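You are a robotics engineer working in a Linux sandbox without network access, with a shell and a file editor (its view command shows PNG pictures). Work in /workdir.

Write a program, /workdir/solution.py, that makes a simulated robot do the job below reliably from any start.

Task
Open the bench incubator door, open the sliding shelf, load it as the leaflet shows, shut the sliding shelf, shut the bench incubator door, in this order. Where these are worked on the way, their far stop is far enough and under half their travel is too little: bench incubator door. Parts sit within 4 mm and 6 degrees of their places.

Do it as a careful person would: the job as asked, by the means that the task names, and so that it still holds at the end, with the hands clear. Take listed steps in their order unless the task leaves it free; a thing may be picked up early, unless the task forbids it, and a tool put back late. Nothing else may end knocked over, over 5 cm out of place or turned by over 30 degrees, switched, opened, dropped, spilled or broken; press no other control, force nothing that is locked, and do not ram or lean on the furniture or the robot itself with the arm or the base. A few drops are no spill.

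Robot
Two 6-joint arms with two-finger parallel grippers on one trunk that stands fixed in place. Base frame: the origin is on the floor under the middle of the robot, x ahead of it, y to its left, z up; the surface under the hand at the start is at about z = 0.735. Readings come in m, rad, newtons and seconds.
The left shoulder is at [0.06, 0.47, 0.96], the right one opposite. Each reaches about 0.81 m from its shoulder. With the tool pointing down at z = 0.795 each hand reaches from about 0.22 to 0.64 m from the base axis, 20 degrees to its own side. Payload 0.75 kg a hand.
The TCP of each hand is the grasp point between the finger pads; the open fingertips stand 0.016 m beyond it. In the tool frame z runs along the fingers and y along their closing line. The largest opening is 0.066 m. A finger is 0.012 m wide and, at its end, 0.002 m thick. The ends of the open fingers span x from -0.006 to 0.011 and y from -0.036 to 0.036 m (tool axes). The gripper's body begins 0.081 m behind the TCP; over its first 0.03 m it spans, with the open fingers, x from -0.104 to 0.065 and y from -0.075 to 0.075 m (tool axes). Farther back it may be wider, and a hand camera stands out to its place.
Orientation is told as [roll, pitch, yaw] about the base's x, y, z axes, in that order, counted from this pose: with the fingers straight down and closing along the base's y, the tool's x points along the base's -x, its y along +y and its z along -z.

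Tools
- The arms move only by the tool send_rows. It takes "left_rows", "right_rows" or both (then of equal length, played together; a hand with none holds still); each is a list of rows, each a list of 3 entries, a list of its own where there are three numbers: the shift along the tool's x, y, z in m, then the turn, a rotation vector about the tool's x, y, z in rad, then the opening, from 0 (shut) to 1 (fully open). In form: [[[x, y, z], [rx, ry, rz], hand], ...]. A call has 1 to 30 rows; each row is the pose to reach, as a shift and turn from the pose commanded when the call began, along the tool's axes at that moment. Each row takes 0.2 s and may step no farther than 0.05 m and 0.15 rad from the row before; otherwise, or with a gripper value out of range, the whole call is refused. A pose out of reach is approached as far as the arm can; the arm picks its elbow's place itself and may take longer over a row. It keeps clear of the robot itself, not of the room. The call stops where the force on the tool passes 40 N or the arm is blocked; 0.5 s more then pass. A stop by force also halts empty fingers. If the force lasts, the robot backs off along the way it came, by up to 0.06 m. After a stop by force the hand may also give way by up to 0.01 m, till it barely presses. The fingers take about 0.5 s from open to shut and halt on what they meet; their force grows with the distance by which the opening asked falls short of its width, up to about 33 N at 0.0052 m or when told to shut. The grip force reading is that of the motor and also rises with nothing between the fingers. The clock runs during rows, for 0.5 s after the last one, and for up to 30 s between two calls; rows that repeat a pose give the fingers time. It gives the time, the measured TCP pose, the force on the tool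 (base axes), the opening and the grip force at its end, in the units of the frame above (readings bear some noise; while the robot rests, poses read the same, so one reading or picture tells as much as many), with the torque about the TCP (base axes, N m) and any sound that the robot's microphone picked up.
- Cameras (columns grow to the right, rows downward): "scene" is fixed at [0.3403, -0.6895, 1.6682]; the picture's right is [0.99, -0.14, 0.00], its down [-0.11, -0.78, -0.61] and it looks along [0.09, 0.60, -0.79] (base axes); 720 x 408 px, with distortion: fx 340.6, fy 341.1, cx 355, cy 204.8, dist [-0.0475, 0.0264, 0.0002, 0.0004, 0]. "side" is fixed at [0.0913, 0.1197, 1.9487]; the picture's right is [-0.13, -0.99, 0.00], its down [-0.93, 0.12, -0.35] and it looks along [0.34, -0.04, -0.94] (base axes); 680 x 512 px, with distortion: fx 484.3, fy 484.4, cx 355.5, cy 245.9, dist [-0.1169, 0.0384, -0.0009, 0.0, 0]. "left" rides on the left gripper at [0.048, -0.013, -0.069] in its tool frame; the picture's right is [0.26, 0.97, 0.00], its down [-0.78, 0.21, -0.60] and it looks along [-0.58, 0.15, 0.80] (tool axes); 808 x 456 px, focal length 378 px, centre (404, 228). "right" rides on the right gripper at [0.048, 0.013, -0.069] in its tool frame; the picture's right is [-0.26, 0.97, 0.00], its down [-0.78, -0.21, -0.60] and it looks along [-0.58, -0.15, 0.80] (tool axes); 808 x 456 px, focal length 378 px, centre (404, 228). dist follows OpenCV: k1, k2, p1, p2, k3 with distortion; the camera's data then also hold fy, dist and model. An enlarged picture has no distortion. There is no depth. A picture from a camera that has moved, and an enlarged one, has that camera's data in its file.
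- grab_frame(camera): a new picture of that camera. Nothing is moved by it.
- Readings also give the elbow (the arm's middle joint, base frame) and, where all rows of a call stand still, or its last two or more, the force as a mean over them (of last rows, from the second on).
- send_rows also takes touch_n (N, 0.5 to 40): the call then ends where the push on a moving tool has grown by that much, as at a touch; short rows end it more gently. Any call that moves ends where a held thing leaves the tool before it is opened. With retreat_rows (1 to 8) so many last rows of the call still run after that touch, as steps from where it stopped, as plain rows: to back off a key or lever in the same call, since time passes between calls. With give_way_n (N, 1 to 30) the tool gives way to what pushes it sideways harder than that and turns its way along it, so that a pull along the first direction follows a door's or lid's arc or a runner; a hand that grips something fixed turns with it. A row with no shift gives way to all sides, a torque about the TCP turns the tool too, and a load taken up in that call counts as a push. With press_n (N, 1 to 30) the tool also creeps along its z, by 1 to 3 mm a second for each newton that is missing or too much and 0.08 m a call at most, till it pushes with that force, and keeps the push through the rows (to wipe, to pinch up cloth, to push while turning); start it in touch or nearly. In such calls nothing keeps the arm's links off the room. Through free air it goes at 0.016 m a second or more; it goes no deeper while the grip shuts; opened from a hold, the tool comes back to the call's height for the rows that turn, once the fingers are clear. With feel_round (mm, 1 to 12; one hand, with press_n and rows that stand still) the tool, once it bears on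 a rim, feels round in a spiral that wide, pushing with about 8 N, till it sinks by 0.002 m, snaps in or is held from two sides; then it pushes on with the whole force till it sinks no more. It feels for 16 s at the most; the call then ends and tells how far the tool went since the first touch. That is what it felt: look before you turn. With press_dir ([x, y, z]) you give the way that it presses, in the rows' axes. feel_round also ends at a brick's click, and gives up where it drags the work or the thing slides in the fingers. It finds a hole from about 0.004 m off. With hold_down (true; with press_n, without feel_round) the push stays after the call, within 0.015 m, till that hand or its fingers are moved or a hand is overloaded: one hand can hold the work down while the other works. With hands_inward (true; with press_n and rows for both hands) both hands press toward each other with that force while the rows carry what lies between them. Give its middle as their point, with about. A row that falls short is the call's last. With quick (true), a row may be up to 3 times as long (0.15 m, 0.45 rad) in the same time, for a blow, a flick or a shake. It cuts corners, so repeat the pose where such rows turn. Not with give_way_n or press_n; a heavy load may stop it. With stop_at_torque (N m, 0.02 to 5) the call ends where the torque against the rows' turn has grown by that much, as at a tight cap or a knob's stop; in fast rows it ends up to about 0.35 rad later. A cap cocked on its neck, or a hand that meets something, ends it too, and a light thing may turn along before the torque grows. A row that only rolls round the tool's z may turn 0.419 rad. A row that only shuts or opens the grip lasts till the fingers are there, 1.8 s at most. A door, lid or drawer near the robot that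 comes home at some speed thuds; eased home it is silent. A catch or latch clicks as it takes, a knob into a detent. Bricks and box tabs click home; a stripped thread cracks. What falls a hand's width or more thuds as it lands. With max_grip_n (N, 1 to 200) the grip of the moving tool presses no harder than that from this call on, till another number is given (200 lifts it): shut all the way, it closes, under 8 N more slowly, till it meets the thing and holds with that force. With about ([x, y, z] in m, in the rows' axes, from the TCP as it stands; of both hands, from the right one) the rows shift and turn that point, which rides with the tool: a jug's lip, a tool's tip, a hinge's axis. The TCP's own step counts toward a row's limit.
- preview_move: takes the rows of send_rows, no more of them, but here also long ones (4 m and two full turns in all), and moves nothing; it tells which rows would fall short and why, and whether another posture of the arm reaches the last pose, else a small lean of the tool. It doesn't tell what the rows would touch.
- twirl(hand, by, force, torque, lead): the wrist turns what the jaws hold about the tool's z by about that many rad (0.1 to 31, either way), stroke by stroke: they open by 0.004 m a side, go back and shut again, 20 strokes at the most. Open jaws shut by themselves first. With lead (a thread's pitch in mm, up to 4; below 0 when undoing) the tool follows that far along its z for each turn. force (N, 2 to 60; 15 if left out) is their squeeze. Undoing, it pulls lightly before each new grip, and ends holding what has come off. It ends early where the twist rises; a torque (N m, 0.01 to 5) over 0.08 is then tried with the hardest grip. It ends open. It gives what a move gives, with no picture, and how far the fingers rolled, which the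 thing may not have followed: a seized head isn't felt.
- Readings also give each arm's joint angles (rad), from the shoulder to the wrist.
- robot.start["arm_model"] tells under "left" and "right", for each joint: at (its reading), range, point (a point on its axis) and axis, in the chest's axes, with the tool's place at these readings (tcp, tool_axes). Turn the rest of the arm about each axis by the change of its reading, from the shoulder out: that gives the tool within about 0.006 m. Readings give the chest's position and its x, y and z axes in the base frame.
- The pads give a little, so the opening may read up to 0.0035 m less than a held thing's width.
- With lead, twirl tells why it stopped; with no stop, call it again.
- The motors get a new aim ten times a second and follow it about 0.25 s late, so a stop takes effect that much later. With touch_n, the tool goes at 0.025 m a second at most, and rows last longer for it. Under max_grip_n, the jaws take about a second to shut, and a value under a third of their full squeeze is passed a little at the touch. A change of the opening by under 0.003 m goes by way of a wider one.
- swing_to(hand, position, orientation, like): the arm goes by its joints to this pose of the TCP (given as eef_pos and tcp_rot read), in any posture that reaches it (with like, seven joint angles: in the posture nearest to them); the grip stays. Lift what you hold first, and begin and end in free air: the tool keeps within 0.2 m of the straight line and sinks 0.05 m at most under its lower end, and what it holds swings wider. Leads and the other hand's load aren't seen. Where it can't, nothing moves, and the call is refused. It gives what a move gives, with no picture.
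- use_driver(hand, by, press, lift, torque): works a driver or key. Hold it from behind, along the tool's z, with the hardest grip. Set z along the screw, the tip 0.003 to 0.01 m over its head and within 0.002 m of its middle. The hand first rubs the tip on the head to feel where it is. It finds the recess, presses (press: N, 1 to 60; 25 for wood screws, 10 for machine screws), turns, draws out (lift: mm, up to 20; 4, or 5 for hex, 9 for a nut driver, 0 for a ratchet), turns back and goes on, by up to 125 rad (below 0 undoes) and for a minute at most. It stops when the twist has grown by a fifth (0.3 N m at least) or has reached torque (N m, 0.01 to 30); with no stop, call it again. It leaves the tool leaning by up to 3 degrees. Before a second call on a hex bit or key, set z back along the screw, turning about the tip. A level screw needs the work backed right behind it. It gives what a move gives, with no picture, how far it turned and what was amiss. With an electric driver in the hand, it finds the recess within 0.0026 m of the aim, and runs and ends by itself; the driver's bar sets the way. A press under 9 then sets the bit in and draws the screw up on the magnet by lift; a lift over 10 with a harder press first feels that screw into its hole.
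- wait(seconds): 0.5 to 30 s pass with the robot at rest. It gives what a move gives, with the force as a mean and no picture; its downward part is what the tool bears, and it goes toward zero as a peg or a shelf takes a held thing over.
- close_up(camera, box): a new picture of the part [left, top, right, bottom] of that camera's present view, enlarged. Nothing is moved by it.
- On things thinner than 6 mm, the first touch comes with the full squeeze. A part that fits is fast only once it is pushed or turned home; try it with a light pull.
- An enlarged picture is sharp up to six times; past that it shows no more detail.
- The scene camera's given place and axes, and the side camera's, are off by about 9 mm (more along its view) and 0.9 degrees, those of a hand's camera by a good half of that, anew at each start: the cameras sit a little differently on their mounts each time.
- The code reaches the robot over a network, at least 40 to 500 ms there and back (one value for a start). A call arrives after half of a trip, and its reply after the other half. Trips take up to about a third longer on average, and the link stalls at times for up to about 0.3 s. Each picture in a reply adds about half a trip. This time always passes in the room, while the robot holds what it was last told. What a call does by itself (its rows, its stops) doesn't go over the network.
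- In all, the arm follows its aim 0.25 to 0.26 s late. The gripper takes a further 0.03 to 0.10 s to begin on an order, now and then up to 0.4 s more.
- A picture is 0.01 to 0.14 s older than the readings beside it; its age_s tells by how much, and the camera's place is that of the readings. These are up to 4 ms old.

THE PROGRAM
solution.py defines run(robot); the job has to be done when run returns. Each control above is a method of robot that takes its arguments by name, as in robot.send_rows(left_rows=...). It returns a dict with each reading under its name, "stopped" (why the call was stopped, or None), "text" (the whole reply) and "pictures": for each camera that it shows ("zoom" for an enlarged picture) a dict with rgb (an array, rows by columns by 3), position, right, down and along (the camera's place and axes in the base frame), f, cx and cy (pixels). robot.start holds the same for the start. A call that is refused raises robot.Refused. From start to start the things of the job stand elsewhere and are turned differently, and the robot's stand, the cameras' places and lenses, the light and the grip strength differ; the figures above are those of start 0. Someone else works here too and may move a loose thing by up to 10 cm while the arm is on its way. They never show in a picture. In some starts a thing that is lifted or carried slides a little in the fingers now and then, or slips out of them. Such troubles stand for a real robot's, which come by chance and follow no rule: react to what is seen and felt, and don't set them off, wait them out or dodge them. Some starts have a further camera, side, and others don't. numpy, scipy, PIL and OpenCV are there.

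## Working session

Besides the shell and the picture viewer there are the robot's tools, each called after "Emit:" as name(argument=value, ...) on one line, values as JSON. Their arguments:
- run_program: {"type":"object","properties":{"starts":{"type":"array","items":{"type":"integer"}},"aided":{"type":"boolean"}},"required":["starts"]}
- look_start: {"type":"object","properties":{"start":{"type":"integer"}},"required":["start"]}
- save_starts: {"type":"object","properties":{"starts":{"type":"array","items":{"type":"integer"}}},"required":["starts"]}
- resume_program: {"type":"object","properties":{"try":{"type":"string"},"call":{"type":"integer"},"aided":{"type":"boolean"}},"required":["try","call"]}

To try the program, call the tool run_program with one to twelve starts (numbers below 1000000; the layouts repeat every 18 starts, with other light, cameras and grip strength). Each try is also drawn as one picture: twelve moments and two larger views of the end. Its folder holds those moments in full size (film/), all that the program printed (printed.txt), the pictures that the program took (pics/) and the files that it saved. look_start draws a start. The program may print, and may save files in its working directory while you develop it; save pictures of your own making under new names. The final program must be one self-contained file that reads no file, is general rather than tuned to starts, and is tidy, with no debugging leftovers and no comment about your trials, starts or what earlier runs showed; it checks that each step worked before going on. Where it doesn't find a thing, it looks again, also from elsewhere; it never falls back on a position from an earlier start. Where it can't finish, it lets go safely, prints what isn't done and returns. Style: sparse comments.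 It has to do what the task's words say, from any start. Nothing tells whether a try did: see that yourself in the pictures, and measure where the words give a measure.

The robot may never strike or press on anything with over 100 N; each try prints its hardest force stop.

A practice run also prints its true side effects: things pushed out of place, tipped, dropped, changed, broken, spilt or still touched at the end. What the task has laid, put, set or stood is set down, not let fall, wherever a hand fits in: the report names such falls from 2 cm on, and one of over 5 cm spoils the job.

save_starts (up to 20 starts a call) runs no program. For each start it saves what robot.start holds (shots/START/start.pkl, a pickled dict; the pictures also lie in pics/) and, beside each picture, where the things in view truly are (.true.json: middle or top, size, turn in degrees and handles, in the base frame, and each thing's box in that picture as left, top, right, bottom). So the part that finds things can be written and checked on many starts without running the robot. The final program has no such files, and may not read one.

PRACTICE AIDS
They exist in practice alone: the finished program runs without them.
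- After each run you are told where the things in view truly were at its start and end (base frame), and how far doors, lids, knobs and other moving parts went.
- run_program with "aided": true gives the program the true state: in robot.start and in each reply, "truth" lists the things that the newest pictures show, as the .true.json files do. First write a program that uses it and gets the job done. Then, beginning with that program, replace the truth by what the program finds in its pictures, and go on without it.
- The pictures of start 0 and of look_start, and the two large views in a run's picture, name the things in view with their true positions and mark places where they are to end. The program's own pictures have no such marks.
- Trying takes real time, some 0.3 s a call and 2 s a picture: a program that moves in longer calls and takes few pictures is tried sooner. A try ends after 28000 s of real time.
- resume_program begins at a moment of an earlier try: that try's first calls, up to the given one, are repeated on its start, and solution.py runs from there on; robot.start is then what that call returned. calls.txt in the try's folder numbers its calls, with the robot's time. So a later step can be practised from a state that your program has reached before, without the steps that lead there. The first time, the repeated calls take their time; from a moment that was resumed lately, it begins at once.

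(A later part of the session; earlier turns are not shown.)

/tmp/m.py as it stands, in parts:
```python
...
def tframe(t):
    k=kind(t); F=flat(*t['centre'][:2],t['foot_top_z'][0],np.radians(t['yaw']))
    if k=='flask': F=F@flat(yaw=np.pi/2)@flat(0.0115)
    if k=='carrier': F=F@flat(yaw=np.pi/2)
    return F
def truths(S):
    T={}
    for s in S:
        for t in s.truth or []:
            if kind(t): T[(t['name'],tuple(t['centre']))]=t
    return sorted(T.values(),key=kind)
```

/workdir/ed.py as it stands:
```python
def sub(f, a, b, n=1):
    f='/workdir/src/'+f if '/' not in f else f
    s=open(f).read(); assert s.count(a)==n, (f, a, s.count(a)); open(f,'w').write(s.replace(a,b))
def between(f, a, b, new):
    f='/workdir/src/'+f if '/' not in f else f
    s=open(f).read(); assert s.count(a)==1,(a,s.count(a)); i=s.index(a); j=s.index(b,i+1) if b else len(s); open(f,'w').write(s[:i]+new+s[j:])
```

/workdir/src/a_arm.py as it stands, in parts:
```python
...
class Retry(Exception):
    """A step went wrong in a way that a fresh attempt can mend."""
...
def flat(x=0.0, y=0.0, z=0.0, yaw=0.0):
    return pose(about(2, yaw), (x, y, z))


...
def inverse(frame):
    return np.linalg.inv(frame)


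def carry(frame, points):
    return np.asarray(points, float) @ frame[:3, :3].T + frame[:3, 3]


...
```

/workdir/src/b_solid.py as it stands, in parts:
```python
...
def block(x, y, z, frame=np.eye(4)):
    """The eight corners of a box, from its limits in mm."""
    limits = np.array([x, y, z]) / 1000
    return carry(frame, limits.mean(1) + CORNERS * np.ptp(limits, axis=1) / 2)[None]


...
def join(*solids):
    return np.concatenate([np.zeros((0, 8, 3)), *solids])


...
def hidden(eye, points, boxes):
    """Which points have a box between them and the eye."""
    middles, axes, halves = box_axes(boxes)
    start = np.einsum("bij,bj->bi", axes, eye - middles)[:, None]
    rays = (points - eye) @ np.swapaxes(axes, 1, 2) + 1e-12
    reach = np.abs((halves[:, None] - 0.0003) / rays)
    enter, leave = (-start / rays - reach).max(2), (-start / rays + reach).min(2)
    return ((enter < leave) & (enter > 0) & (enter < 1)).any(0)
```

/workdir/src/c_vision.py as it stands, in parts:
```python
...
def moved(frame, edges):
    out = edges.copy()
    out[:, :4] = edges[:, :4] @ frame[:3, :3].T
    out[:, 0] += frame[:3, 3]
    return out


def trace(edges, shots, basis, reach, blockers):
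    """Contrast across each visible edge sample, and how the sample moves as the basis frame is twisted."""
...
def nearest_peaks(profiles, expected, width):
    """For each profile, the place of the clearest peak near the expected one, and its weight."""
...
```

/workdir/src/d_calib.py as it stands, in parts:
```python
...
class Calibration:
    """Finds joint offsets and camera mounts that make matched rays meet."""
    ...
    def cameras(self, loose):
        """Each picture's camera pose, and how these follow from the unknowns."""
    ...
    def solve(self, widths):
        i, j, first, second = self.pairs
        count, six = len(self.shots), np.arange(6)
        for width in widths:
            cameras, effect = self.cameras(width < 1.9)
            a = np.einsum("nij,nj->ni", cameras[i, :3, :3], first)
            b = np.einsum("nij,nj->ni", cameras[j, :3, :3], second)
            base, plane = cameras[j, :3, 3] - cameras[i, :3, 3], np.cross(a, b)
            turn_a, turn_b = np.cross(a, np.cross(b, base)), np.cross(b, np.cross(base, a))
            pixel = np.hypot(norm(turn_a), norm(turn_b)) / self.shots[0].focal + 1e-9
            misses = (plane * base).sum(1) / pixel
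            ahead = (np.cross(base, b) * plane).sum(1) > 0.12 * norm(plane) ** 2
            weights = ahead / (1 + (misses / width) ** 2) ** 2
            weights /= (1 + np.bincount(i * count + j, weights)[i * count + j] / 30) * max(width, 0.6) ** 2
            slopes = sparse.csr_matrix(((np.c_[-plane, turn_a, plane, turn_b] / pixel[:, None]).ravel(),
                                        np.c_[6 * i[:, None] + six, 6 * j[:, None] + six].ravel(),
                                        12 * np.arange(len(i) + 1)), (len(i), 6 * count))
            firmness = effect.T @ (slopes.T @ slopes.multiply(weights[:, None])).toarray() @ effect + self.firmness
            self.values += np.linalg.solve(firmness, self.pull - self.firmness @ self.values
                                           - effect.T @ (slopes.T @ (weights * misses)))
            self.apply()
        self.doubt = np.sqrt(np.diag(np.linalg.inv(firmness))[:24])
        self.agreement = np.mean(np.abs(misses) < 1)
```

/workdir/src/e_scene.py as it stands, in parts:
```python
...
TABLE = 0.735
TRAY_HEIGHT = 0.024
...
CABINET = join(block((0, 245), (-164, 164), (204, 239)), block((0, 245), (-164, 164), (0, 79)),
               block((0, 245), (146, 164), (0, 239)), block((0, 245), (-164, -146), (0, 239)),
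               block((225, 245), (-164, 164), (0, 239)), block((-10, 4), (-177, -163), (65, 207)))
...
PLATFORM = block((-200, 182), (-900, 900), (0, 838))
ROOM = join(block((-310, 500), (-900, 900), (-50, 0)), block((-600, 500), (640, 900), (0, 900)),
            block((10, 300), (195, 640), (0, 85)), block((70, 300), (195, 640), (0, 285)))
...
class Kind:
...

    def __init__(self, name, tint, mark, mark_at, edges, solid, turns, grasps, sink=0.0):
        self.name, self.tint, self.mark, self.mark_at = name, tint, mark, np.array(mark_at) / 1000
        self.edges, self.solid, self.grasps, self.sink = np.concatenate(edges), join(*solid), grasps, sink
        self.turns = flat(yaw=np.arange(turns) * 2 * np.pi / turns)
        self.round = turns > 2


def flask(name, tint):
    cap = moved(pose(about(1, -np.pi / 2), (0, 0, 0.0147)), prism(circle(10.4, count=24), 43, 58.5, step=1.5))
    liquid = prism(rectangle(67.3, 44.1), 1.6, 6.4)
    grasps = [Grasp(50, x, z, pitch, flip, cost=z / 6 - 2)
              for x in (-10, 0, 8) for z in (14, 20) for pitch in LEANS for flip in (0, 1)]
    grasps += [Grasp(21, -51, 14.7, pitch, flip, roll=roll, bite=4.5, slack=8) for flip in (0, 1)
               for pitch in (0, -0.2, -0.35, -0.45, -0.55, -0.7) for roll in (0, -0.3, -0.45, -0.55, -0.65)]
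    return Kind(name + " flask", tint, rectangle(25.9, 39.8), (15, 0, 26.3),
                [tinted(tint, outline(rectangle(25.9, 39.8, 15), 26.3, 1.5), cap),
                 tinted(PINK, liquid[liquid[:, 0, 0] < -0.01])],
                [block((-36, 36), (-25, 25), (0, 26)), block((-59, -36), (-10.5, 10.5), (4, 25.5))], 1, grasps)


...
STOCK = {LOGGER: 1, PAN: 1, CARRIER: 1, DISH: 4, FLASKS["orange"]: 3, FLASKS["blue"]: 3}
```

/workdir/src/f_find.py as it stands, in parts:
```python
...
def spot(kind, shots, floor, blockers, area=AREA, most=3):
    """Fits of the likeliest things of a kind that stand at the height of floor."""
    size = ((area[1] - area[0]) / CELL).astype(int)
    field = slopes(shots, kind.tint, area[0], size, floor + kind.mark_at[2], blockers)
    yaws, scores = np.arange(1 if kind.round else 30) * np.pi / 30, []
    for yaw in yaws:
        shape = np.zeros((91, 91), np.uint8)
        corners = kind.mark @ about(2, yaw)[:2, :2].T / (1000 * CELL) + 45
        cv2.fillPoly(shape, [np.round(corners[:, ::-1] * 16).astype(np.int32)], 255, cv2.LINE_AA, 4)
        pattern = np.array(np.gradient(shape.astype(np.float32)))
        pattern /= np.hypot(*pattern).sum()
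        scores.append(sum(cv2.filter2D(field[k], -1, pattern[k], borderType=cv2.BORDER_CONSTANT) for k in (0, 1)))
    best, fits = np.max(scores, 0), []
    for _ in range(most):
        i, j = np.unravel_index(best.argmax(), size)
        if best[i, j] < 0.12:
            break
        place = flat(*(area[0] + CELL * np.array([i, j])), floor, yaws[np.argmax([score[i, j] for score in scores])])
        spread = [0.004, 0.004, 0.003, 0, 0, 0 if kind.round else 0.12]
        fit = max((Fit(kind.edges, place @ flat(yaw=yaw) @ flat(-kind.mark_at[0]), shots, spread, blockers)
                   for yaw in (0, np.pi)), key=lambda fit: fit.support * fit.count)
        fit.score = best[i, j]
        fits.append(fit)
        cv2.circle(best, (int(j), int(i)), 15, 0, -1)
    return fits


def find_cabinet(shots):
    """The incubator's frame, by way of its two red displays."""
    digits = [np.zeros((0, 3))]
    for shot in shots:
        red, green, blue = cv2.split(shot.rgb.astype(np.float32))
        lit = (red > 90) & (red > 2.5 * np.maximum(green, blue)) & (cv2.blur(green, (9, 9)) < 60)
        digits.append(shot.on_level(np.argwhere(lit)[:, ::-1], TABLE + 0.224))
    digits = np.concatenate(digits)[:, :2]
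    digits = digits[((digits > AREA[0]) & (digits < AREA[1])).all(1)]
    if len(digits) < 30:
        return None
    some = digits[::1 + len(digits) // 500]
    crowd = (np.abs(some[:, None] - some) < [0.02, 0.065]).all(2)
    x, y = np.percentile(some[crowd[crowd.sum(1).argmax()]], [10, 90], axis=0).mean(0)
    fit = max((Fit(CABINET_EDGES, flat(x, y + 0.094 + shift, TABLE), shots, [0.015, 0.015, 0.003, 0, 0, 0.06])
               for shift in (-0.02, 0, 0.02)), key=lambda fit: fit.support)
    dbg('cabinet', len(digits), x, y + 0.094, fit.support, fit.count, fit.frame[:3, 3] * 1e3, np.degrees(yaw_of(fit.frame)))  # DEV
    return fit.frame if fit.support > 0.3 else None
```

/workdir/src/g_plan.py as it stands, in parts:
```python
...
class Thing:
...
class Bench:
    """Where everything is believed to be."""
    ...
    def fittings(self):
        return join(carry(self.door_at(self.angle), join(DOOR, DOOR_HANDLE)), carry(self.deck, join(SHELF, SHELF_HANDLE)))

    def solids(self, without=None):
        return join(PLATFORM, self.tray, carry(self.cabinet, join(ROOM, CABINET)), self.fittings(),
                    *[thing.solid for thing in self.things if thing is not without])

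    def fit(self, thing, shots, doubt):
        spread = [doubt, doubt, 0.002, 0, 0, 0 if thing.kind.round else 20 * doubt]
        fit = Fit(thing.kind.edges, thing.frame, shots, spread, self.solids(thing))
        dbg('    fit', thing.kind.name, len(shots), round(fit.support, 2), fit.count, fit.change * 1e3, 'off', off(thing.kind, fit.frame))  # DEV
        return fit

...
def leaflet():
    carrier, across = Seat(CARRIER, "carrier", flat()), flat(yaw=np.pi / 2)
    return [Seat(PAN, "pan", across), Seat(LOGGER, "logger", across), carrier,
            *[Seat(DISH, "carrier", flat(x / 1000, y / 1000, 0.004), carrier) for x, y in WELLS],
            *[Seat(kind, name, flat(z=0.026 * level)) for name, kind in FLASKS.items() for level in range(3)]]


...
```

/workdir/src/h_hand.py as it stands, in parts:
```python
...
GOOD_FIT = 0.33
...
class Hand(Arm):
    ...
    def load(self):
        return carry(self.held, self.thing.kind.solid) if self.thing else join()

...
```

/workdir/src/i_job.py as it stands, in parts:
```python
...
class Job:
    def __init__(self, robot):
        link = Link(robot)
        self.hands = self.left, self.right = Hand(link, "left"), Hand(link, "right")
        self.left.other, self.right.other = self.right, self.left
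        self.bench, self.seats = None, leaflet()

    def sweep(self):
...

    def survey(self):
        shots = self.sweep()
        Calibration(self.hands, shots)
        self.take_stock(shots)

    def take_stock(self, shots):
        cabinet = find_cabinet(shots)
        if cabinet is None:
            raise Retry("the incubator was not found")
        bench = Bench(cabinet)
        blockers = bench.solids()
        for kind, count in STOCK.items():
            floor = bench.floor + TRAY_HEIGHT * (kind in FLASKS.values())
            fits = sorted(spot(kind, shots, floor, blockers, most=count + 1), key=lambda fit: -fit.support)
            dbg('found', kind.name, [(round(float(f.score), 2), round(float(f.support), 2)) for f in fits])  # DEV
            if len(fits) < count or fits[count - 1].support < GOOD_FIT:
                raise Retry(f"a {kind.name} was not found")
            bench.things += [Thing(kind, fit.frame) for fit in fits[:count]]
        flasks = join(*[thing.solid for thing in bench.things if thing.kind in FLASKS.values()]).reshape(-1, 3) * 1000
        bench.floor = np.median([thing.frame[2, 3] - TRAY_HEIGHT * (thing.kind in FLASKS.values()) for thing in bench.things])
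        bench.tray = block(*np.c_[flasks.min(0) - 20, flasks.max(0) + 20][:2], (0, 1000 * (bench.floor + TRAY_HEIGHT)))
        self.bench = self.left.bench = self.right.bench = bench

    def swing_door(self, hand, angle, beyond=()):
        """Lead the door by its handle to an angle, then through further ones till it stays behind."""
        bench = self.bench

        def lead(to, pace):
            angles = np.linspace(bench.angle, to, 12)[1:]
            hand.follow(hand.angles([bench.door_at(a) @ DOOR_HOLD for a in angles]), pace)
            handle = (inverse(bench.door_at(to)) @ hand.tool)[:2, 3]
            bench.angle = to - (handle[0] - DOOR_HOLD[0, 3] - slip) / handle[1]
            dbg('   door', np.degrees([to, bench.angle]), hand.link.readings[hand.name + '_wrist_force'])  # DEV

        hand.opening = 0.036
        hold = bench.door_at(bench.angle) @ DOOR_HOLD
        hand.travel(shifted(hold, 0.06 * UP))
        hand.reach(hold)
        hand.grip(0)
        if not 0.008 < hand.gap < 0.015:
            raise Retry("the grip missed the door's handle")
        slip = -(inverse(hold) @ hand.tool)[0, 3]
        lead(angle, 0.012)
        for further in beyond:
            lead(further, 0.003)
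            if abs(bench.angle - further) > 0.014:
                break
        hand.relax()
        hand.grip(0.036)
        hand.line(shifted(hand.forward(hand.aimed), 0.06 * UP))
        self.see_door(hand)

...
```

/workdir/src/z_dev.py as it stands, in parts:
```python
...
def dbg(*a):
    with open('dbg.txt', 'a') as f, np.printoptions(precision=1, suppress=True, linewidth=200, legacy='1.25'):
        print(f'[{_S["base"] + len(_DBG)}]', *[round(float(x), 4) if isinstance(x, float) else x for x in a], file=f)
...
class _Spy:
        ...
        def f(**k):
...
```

```bash
cd /workdir; export OMP_NUM_THREADS=1; python3 - <<'E'
from ed import *
sub('b_solid.py','(enter > 0) & (enter < 1)','(enter > 0) & (leave < 1)')
open('src/d_calib.py','a').write('''
    def level(self, landmarks, blockers):
        """Solve again, knowing at which height each landmark (edges, frame, height) stands."""
        effects = self.cameras(False)[1].reshape(len(self.shots), 6, -1)
        for edges, frame, height in landmarks:
            total = drift = 0
            for shot, effect in zip(self.shots, effects):
                profiles, slopes = trace(moved(frame, edges), [shot], flat(*shot.eye), 5, blockers)
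                firmness = slopes.T[:3] * nearest_peaks(profiles, np.zeros(len(slopes)), 1.2)[1] @ slopes
                total, drift = total + firmness[:, :3], drift + firmness @ effect
            rise = np.linalg.solve(total, drift)[2]
            self.firmness += np.outer(rise, rise) / 0.0004 ** 2
            self.pull += rise * (rise @ self.values + height - frame[2, 3]) / 0.0004 ** 2
        self.solve((1, 0.7, 0.5, 0.5))
''')
sub('d_calib.py','''        self.doubt = np.sqrt(np.diag(np.linalg.inv(firmness))[:24])
        self.agreement = np.mean(np.abs(misses) < 1)
''','''        self.doubt = np.sqrt(np.diag(np.linalg.inv(firmness))[:24])
''')
sub('f_find.py','spread = [0.004, 0.004, 0.003,','spread = [0.005, 0.005, 0.005,')
sub('f_find.py','[0.015, 0.015, 0.003,','[0.015, 0.015, 0.006,')
between('i_job.py','    def survey(self):','    def swing_door','''    def survey(self):
        self.shots += self.sweep()
        calibration = Calibration(self.hands, self.shots)
        bench = self.take_stock()
        calibration.level([(thing.kind.edges, thing.frame, TABLE + thing.kind.raised) for thing in bench.things],
                          bench.furniture())
        bench = self.take_stock()
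        flasks = join(*[thing.solid for thing in bench.things if thing.kind.raised]).reshape(-1, 3) * 1000
        bench.tray = block(*np.c_[flasks.min(0) - 20, flasks.max(0) + 20][:2], (0, flasks[:, 2].min()))
        self.bench = self.left.bench = self.right.bench = bench

    def take_stock(self):
        cabinet = find_cabinet(self.shots)
        if cabinet is None:
            raise Retry("the incubator was not found")
        bench = Bench(cabinet)
        for kind, count in STOCK.items():
            fits = spot(kind, self.shots, TABLE + kind.raised, bench.furniture(), most=count + 1)
            fits.sort(key=lambda fit: -fit.support)
            dbg('found', kind.name, [(round(float(f.score), 2), round(float(f.support), 2)) for f in fits])  # DEV
            if len(fits) < count or fits[count - 1].support < GOOD_FIT:
                raise Retry(f"a {kind.name} was not found")
            bench.things += [Thing(kind, fit.frame) for fit in fits[:count]]
        return bench

''')
sub('i_job.py','self.bench, self.seats = None, leaflet()','self.bench, self.seats, self.shots = None, leaflet(), []')
sub('e_scene.py','grasps, sink=0.0):','grasps, sink=0.0, raised=0.0):')
sub('e_scene.py','self.round = turns > 2','self.round, self.raised = turns > 2, raised')
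sub('e_scene.py','(4, 25.5))], 1, grasps)','(4, 25.5))],\n                1, grasps, raised=TRAY_HEIGHT)')
between('g_plan.py','    def solids(self','    def fit(self','''    def furniture(self):
        return join(PLATFORM, self.tray, carry(self.cabinet, join(ROOM, CABINET)), self.fittings())

    def solids(self, without=None):
        return join(self.furniture(), *[thing.solid for thing in self.things if thing is not without])

''')
E
cat > exp/ev2.py <<'E'
exec(open('/workdir/exp/m.py').read())
np.set_printoptions(precision=1)
for d in sys.argv[1:]:
    L=[]; dbg=lambda *a:L.append(a)
    A,S=load(d,cal='none'); S=[s for s in S if s.call<=80]; T=truths(S)
    J=Job.__new__(Job); J.hands=J.left,J.right=A; J.shots=[]; J.sweep=lambda:S; t0=time.process_time()
    _lv=Calibration.level
    def lv(s,*a): v=s.values[:24].copy(); _lv(s,*a); print('  dv',(s.values[:24]-v)*1e3)
    Calibration.level=lv; J.survey(); Calibration.level=_lv
    b=J.bench; cab=b.cabinet; W=flat(.51,round(cab[1,3]/.05)*.05,cab[2,3])@inverse(cab); P=np.array([tframe(t)[:3,3] for t in T])
    D=np.array([min((W@t.frame)[:3,3]-P,key=norm) for t in b.things])*1e3
    print(d,round(time.process_time()-t0),'s cab',[l[4:] for l in L if l[0]=='cabinet'][-1]); print(D.T); print('  ',' '.join(f'{l[1][:3]} {l[2][-2][1]}/{l[2][-1][1]}' for l in L[-6:]))
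    pickle.dump({a.name: (a.offsets, a.mount, a.given_mount) for a in A}, open(f'/workdir/runs/{d}/cal.pkl', 'wb'))
E
(python3 exp/ev2.py 018_start0 018_start6 018_start17 018_start4 > /tmp/m4.txt 2>&1 & python3 exp/ev2.py 015_start2 015_start7 015_start13 > /tmp/m2.txt 2>&1; wait); cat /tmp/m4.txt /tmp/m2.txt | sed 's/np.float64//g; s/array//; s/\(\.[0-9][0-9]\)[0-9]*/\1/g; s/  */ /g'
```

```text
 dv [-1.7 0.3 1.6 -0. -3.9 1.7 -0. -0.2 0.3 0.9 0.5 -0.1 -0.2 -1.2 1. 0.8 3.1 3.3 -0. 0.2 -0. 0.7 0.4 -0.1]
018_start0 26 s cab ((0.57), 1696, ([512.4, 45.9, 734.5]), (-0.17))
[[-0. -0.3 -0.3 -0.2 -0.5 0.3 0.2 0.5 0.8 0.2 0.2 0.2 0.6]
 [ 0.5 0. 1.5 1.7 0. 0.5 1.4 1.1 1.2 0.7 1.7 1.3 0.7]
 [ 0.5 -1.6 0.3 -0.4 -0.7 -0.4 0.3 0.4 0.8 -0. 1. 0. 1. ]]
 log 0.45/0.11 pan 0.69/0.23 car 0.61/0.09 dis 0.53/0.14 ora 0.63/0.14 blu 0.61/0.1
 dv [-2.4 -6.4 0.7 0.6 3.2 -1.4 -0.1 -0. -0.3 -1.5 0.1 0. 2.3 -4.6 -0.6 -0.8 3. -0.1 0.1 -0.2 -0.2 -1.4 -0.9 -0. ]
018_start6 26 s cab ((0.54), 1768, ([510.1, 49.4, 733. ]), (0.02))
[[-0.8 -1.5 -2. -0.8 -1. -0.3 -1.9 -0.7 -0.4 -1.4 -1.3 -1.6 -1.7]
 [-0.3 -0.3 -0.3 -0.1 -0.6 0.2 0.3 -0.9 -1.6 -1.3 -1.5 -1.1 -1. ]
 [ 0.6 -1.2 0.1 -1.1 0.2 -0. -0.5 0.1 -0.1 -0.4 0. -0.6 -0.6]]
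 log 0.56/0.11 pan 0.63/0.32 car 0.59/0.12 dis 0.56/0.13 ora 0.61/0.14 blu 0.55/0.09
 dv [ 1.3 3.2 0.5 -0.4 -2.5 1. 0. 0.1 0.1 0.8 -0.1 0. -0.6 4.7 -2.2 -1.1 -0.4 0.2 0. 0. 0. 0.7 -0.4 -0.1]
018_start17 27 s cab ((0.49), 1735, ([505.2, 46.4, 733.9]), (-0.18))
[[ 1.2 -0.4 0.1 0.2 0.1 0.1 -0. -0.6 -1.1 -0.3 -1.1 -1.2 -0.1]
 [ 3.4 1.6 2.7 1.4 2.2 2.8 2.8 1.5 1.2 1.6 1.9 2.1 1.9]
 [ 0.8 -0.8 0.6 -0.2 0.4 -0.2 -0.6 0.3 -0.2 0.6 -0.5 1. 0.9]]
 log 0.51/0.09 pan 0.68/0.15 car 0.6/0.07 dis 0.49/0.06 ora 0.61/0.13 blu 0.6/0.17
 dv [ 1.5 2.1 -0.1 -0.2 -1.3 0.6 -0. -0. 0.1 0.5 0.1 0. -1.5 1.8 -0. 0.5 -2.1 -1.6 -0. 0. 0.1 0.8 -0. -0.1]
018_start4 25 s cab ((0.62), 1790, ([514.1, 50.3, 734.5]), (-0.18))
[[-0.3 0.4 0.4 0.7 -0.2 0.1 0.1 -0.2 -0.4 -0.4 -0.5 -0.8 0.1]
 [-0.6 -0.1 -0.4 -0.4 0.1 0.1 -0.1 0.1 -0.7 0. -0.4 0.1 0.1]
 [ 0.7 -1. 0.5 -0.2 -0.3 -0.1 0.1 0.1 -0. 0.4 0.1 0.6 0.3]]
 log 0.58/0.11 pan 0.78/0.33 car 0.61/0.15 dis 0.63/0.13 ora 0.66/0.13 blu 0.61/0.08
 dv [ 2.6 5.1 -0.2 -0.7 -3.3 1.9 -0. 0. 0.2 1. 0.3 0. -2.3 2.5 1.7 1.1 -3.1 -0.9 -0. 0.1 0.1 1.2 0.4 0. ]
015_start2 25 s cab ((0.61), 1773, ([512. , 3.1, 734.2]), (0.27))
[[-0.4 0.1 0.6 -0.1 -0.4 -0.1 -0.8 -0. -0.5 -0. -1.2 -1.1 -0.2]
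 [-0.6 -0.7 -1. -0.4 -0.5 -0.6 -1.1 -1.4 -0.9 -1.1 -0.9 -0.5 -0.4]
 [ 1.3 -1.3 0.5 -0.1 -0.4 0.1 0.3 -0.2 0.2 0.6 0.1 0.9 0.9]]
 log 0.63/0.09 pan 0.79/0.31 car 0.65/0.06 dis 0.6/0.18 ora 0.65/0.1 blu 0.66/0.07
 dv [-0.2 -0.6 0.5 0.1 -0.7 0.3 -0. -0. 0. 0. 0.1 0. 0.2 -0.3 0.2 -0.5 0.1 0.1 0.1 -0. -0. -0. -0.4 -0. ]
015_start7 25 s cab ((0.56), 1756, ([509. , 51. , 733.7]), (0.05))
[[-0.2 -1.2 -0.4 -1.2 -0.7 -0.3 -0.9 -0.4 -0.7 -0.1 -0.4 -0.2 -0.6]
 [-0.1 -0. 0.6 -0.5 -0. 0.6 0.2 -1.1 -0.5 -0.4 -1. -0.3 -0.3]
 [ 0.8 -1.1 0.1 -0.4 0.4 -0.1 -0.1 -0. 0.2 0.3 -0. 0.2 -0.2]]
 log 0.63/0.07 pan 0.7/0.36 car 0.69/0.11 dis 0.65/0.16 ora 0.66/0.1 blu 0.62/0.08
 dv [ 1.1 0.8 0.4 -0. -1.5 0.7 0. -0.1 0.1 0.2 0.1 -0. 0. 3. -2.2 -0.7 0.2 0.2 0. -0. -0. -0.7 -0. 0.1]
015_start13 26 s cab ((0.60), 1823, ([515.3, 50.7, 733.5]), (0.11))
[[-0.5 -2. -0.3 0.1 0.3 0. -0. -0.6 -0.8 0.1 -0.6 -0.4 -0.6]
 [ 0.8 1.2 -0.2 0.7 1.4 1.6 1.9 0. -0.2 0. -0.1 0.1 0.1]
 [ 0.5 -0.7 -0. 0. -0. -0.1 0.3 0.4 -0.1 0.2 -0. 0.3 0.3]]
 log 0.51/0.14 pan 0.64/0.45 car 0.71/0.33 dis 0.6/0.17 ora 0.65/0.14 blu 0.65/0.09
```

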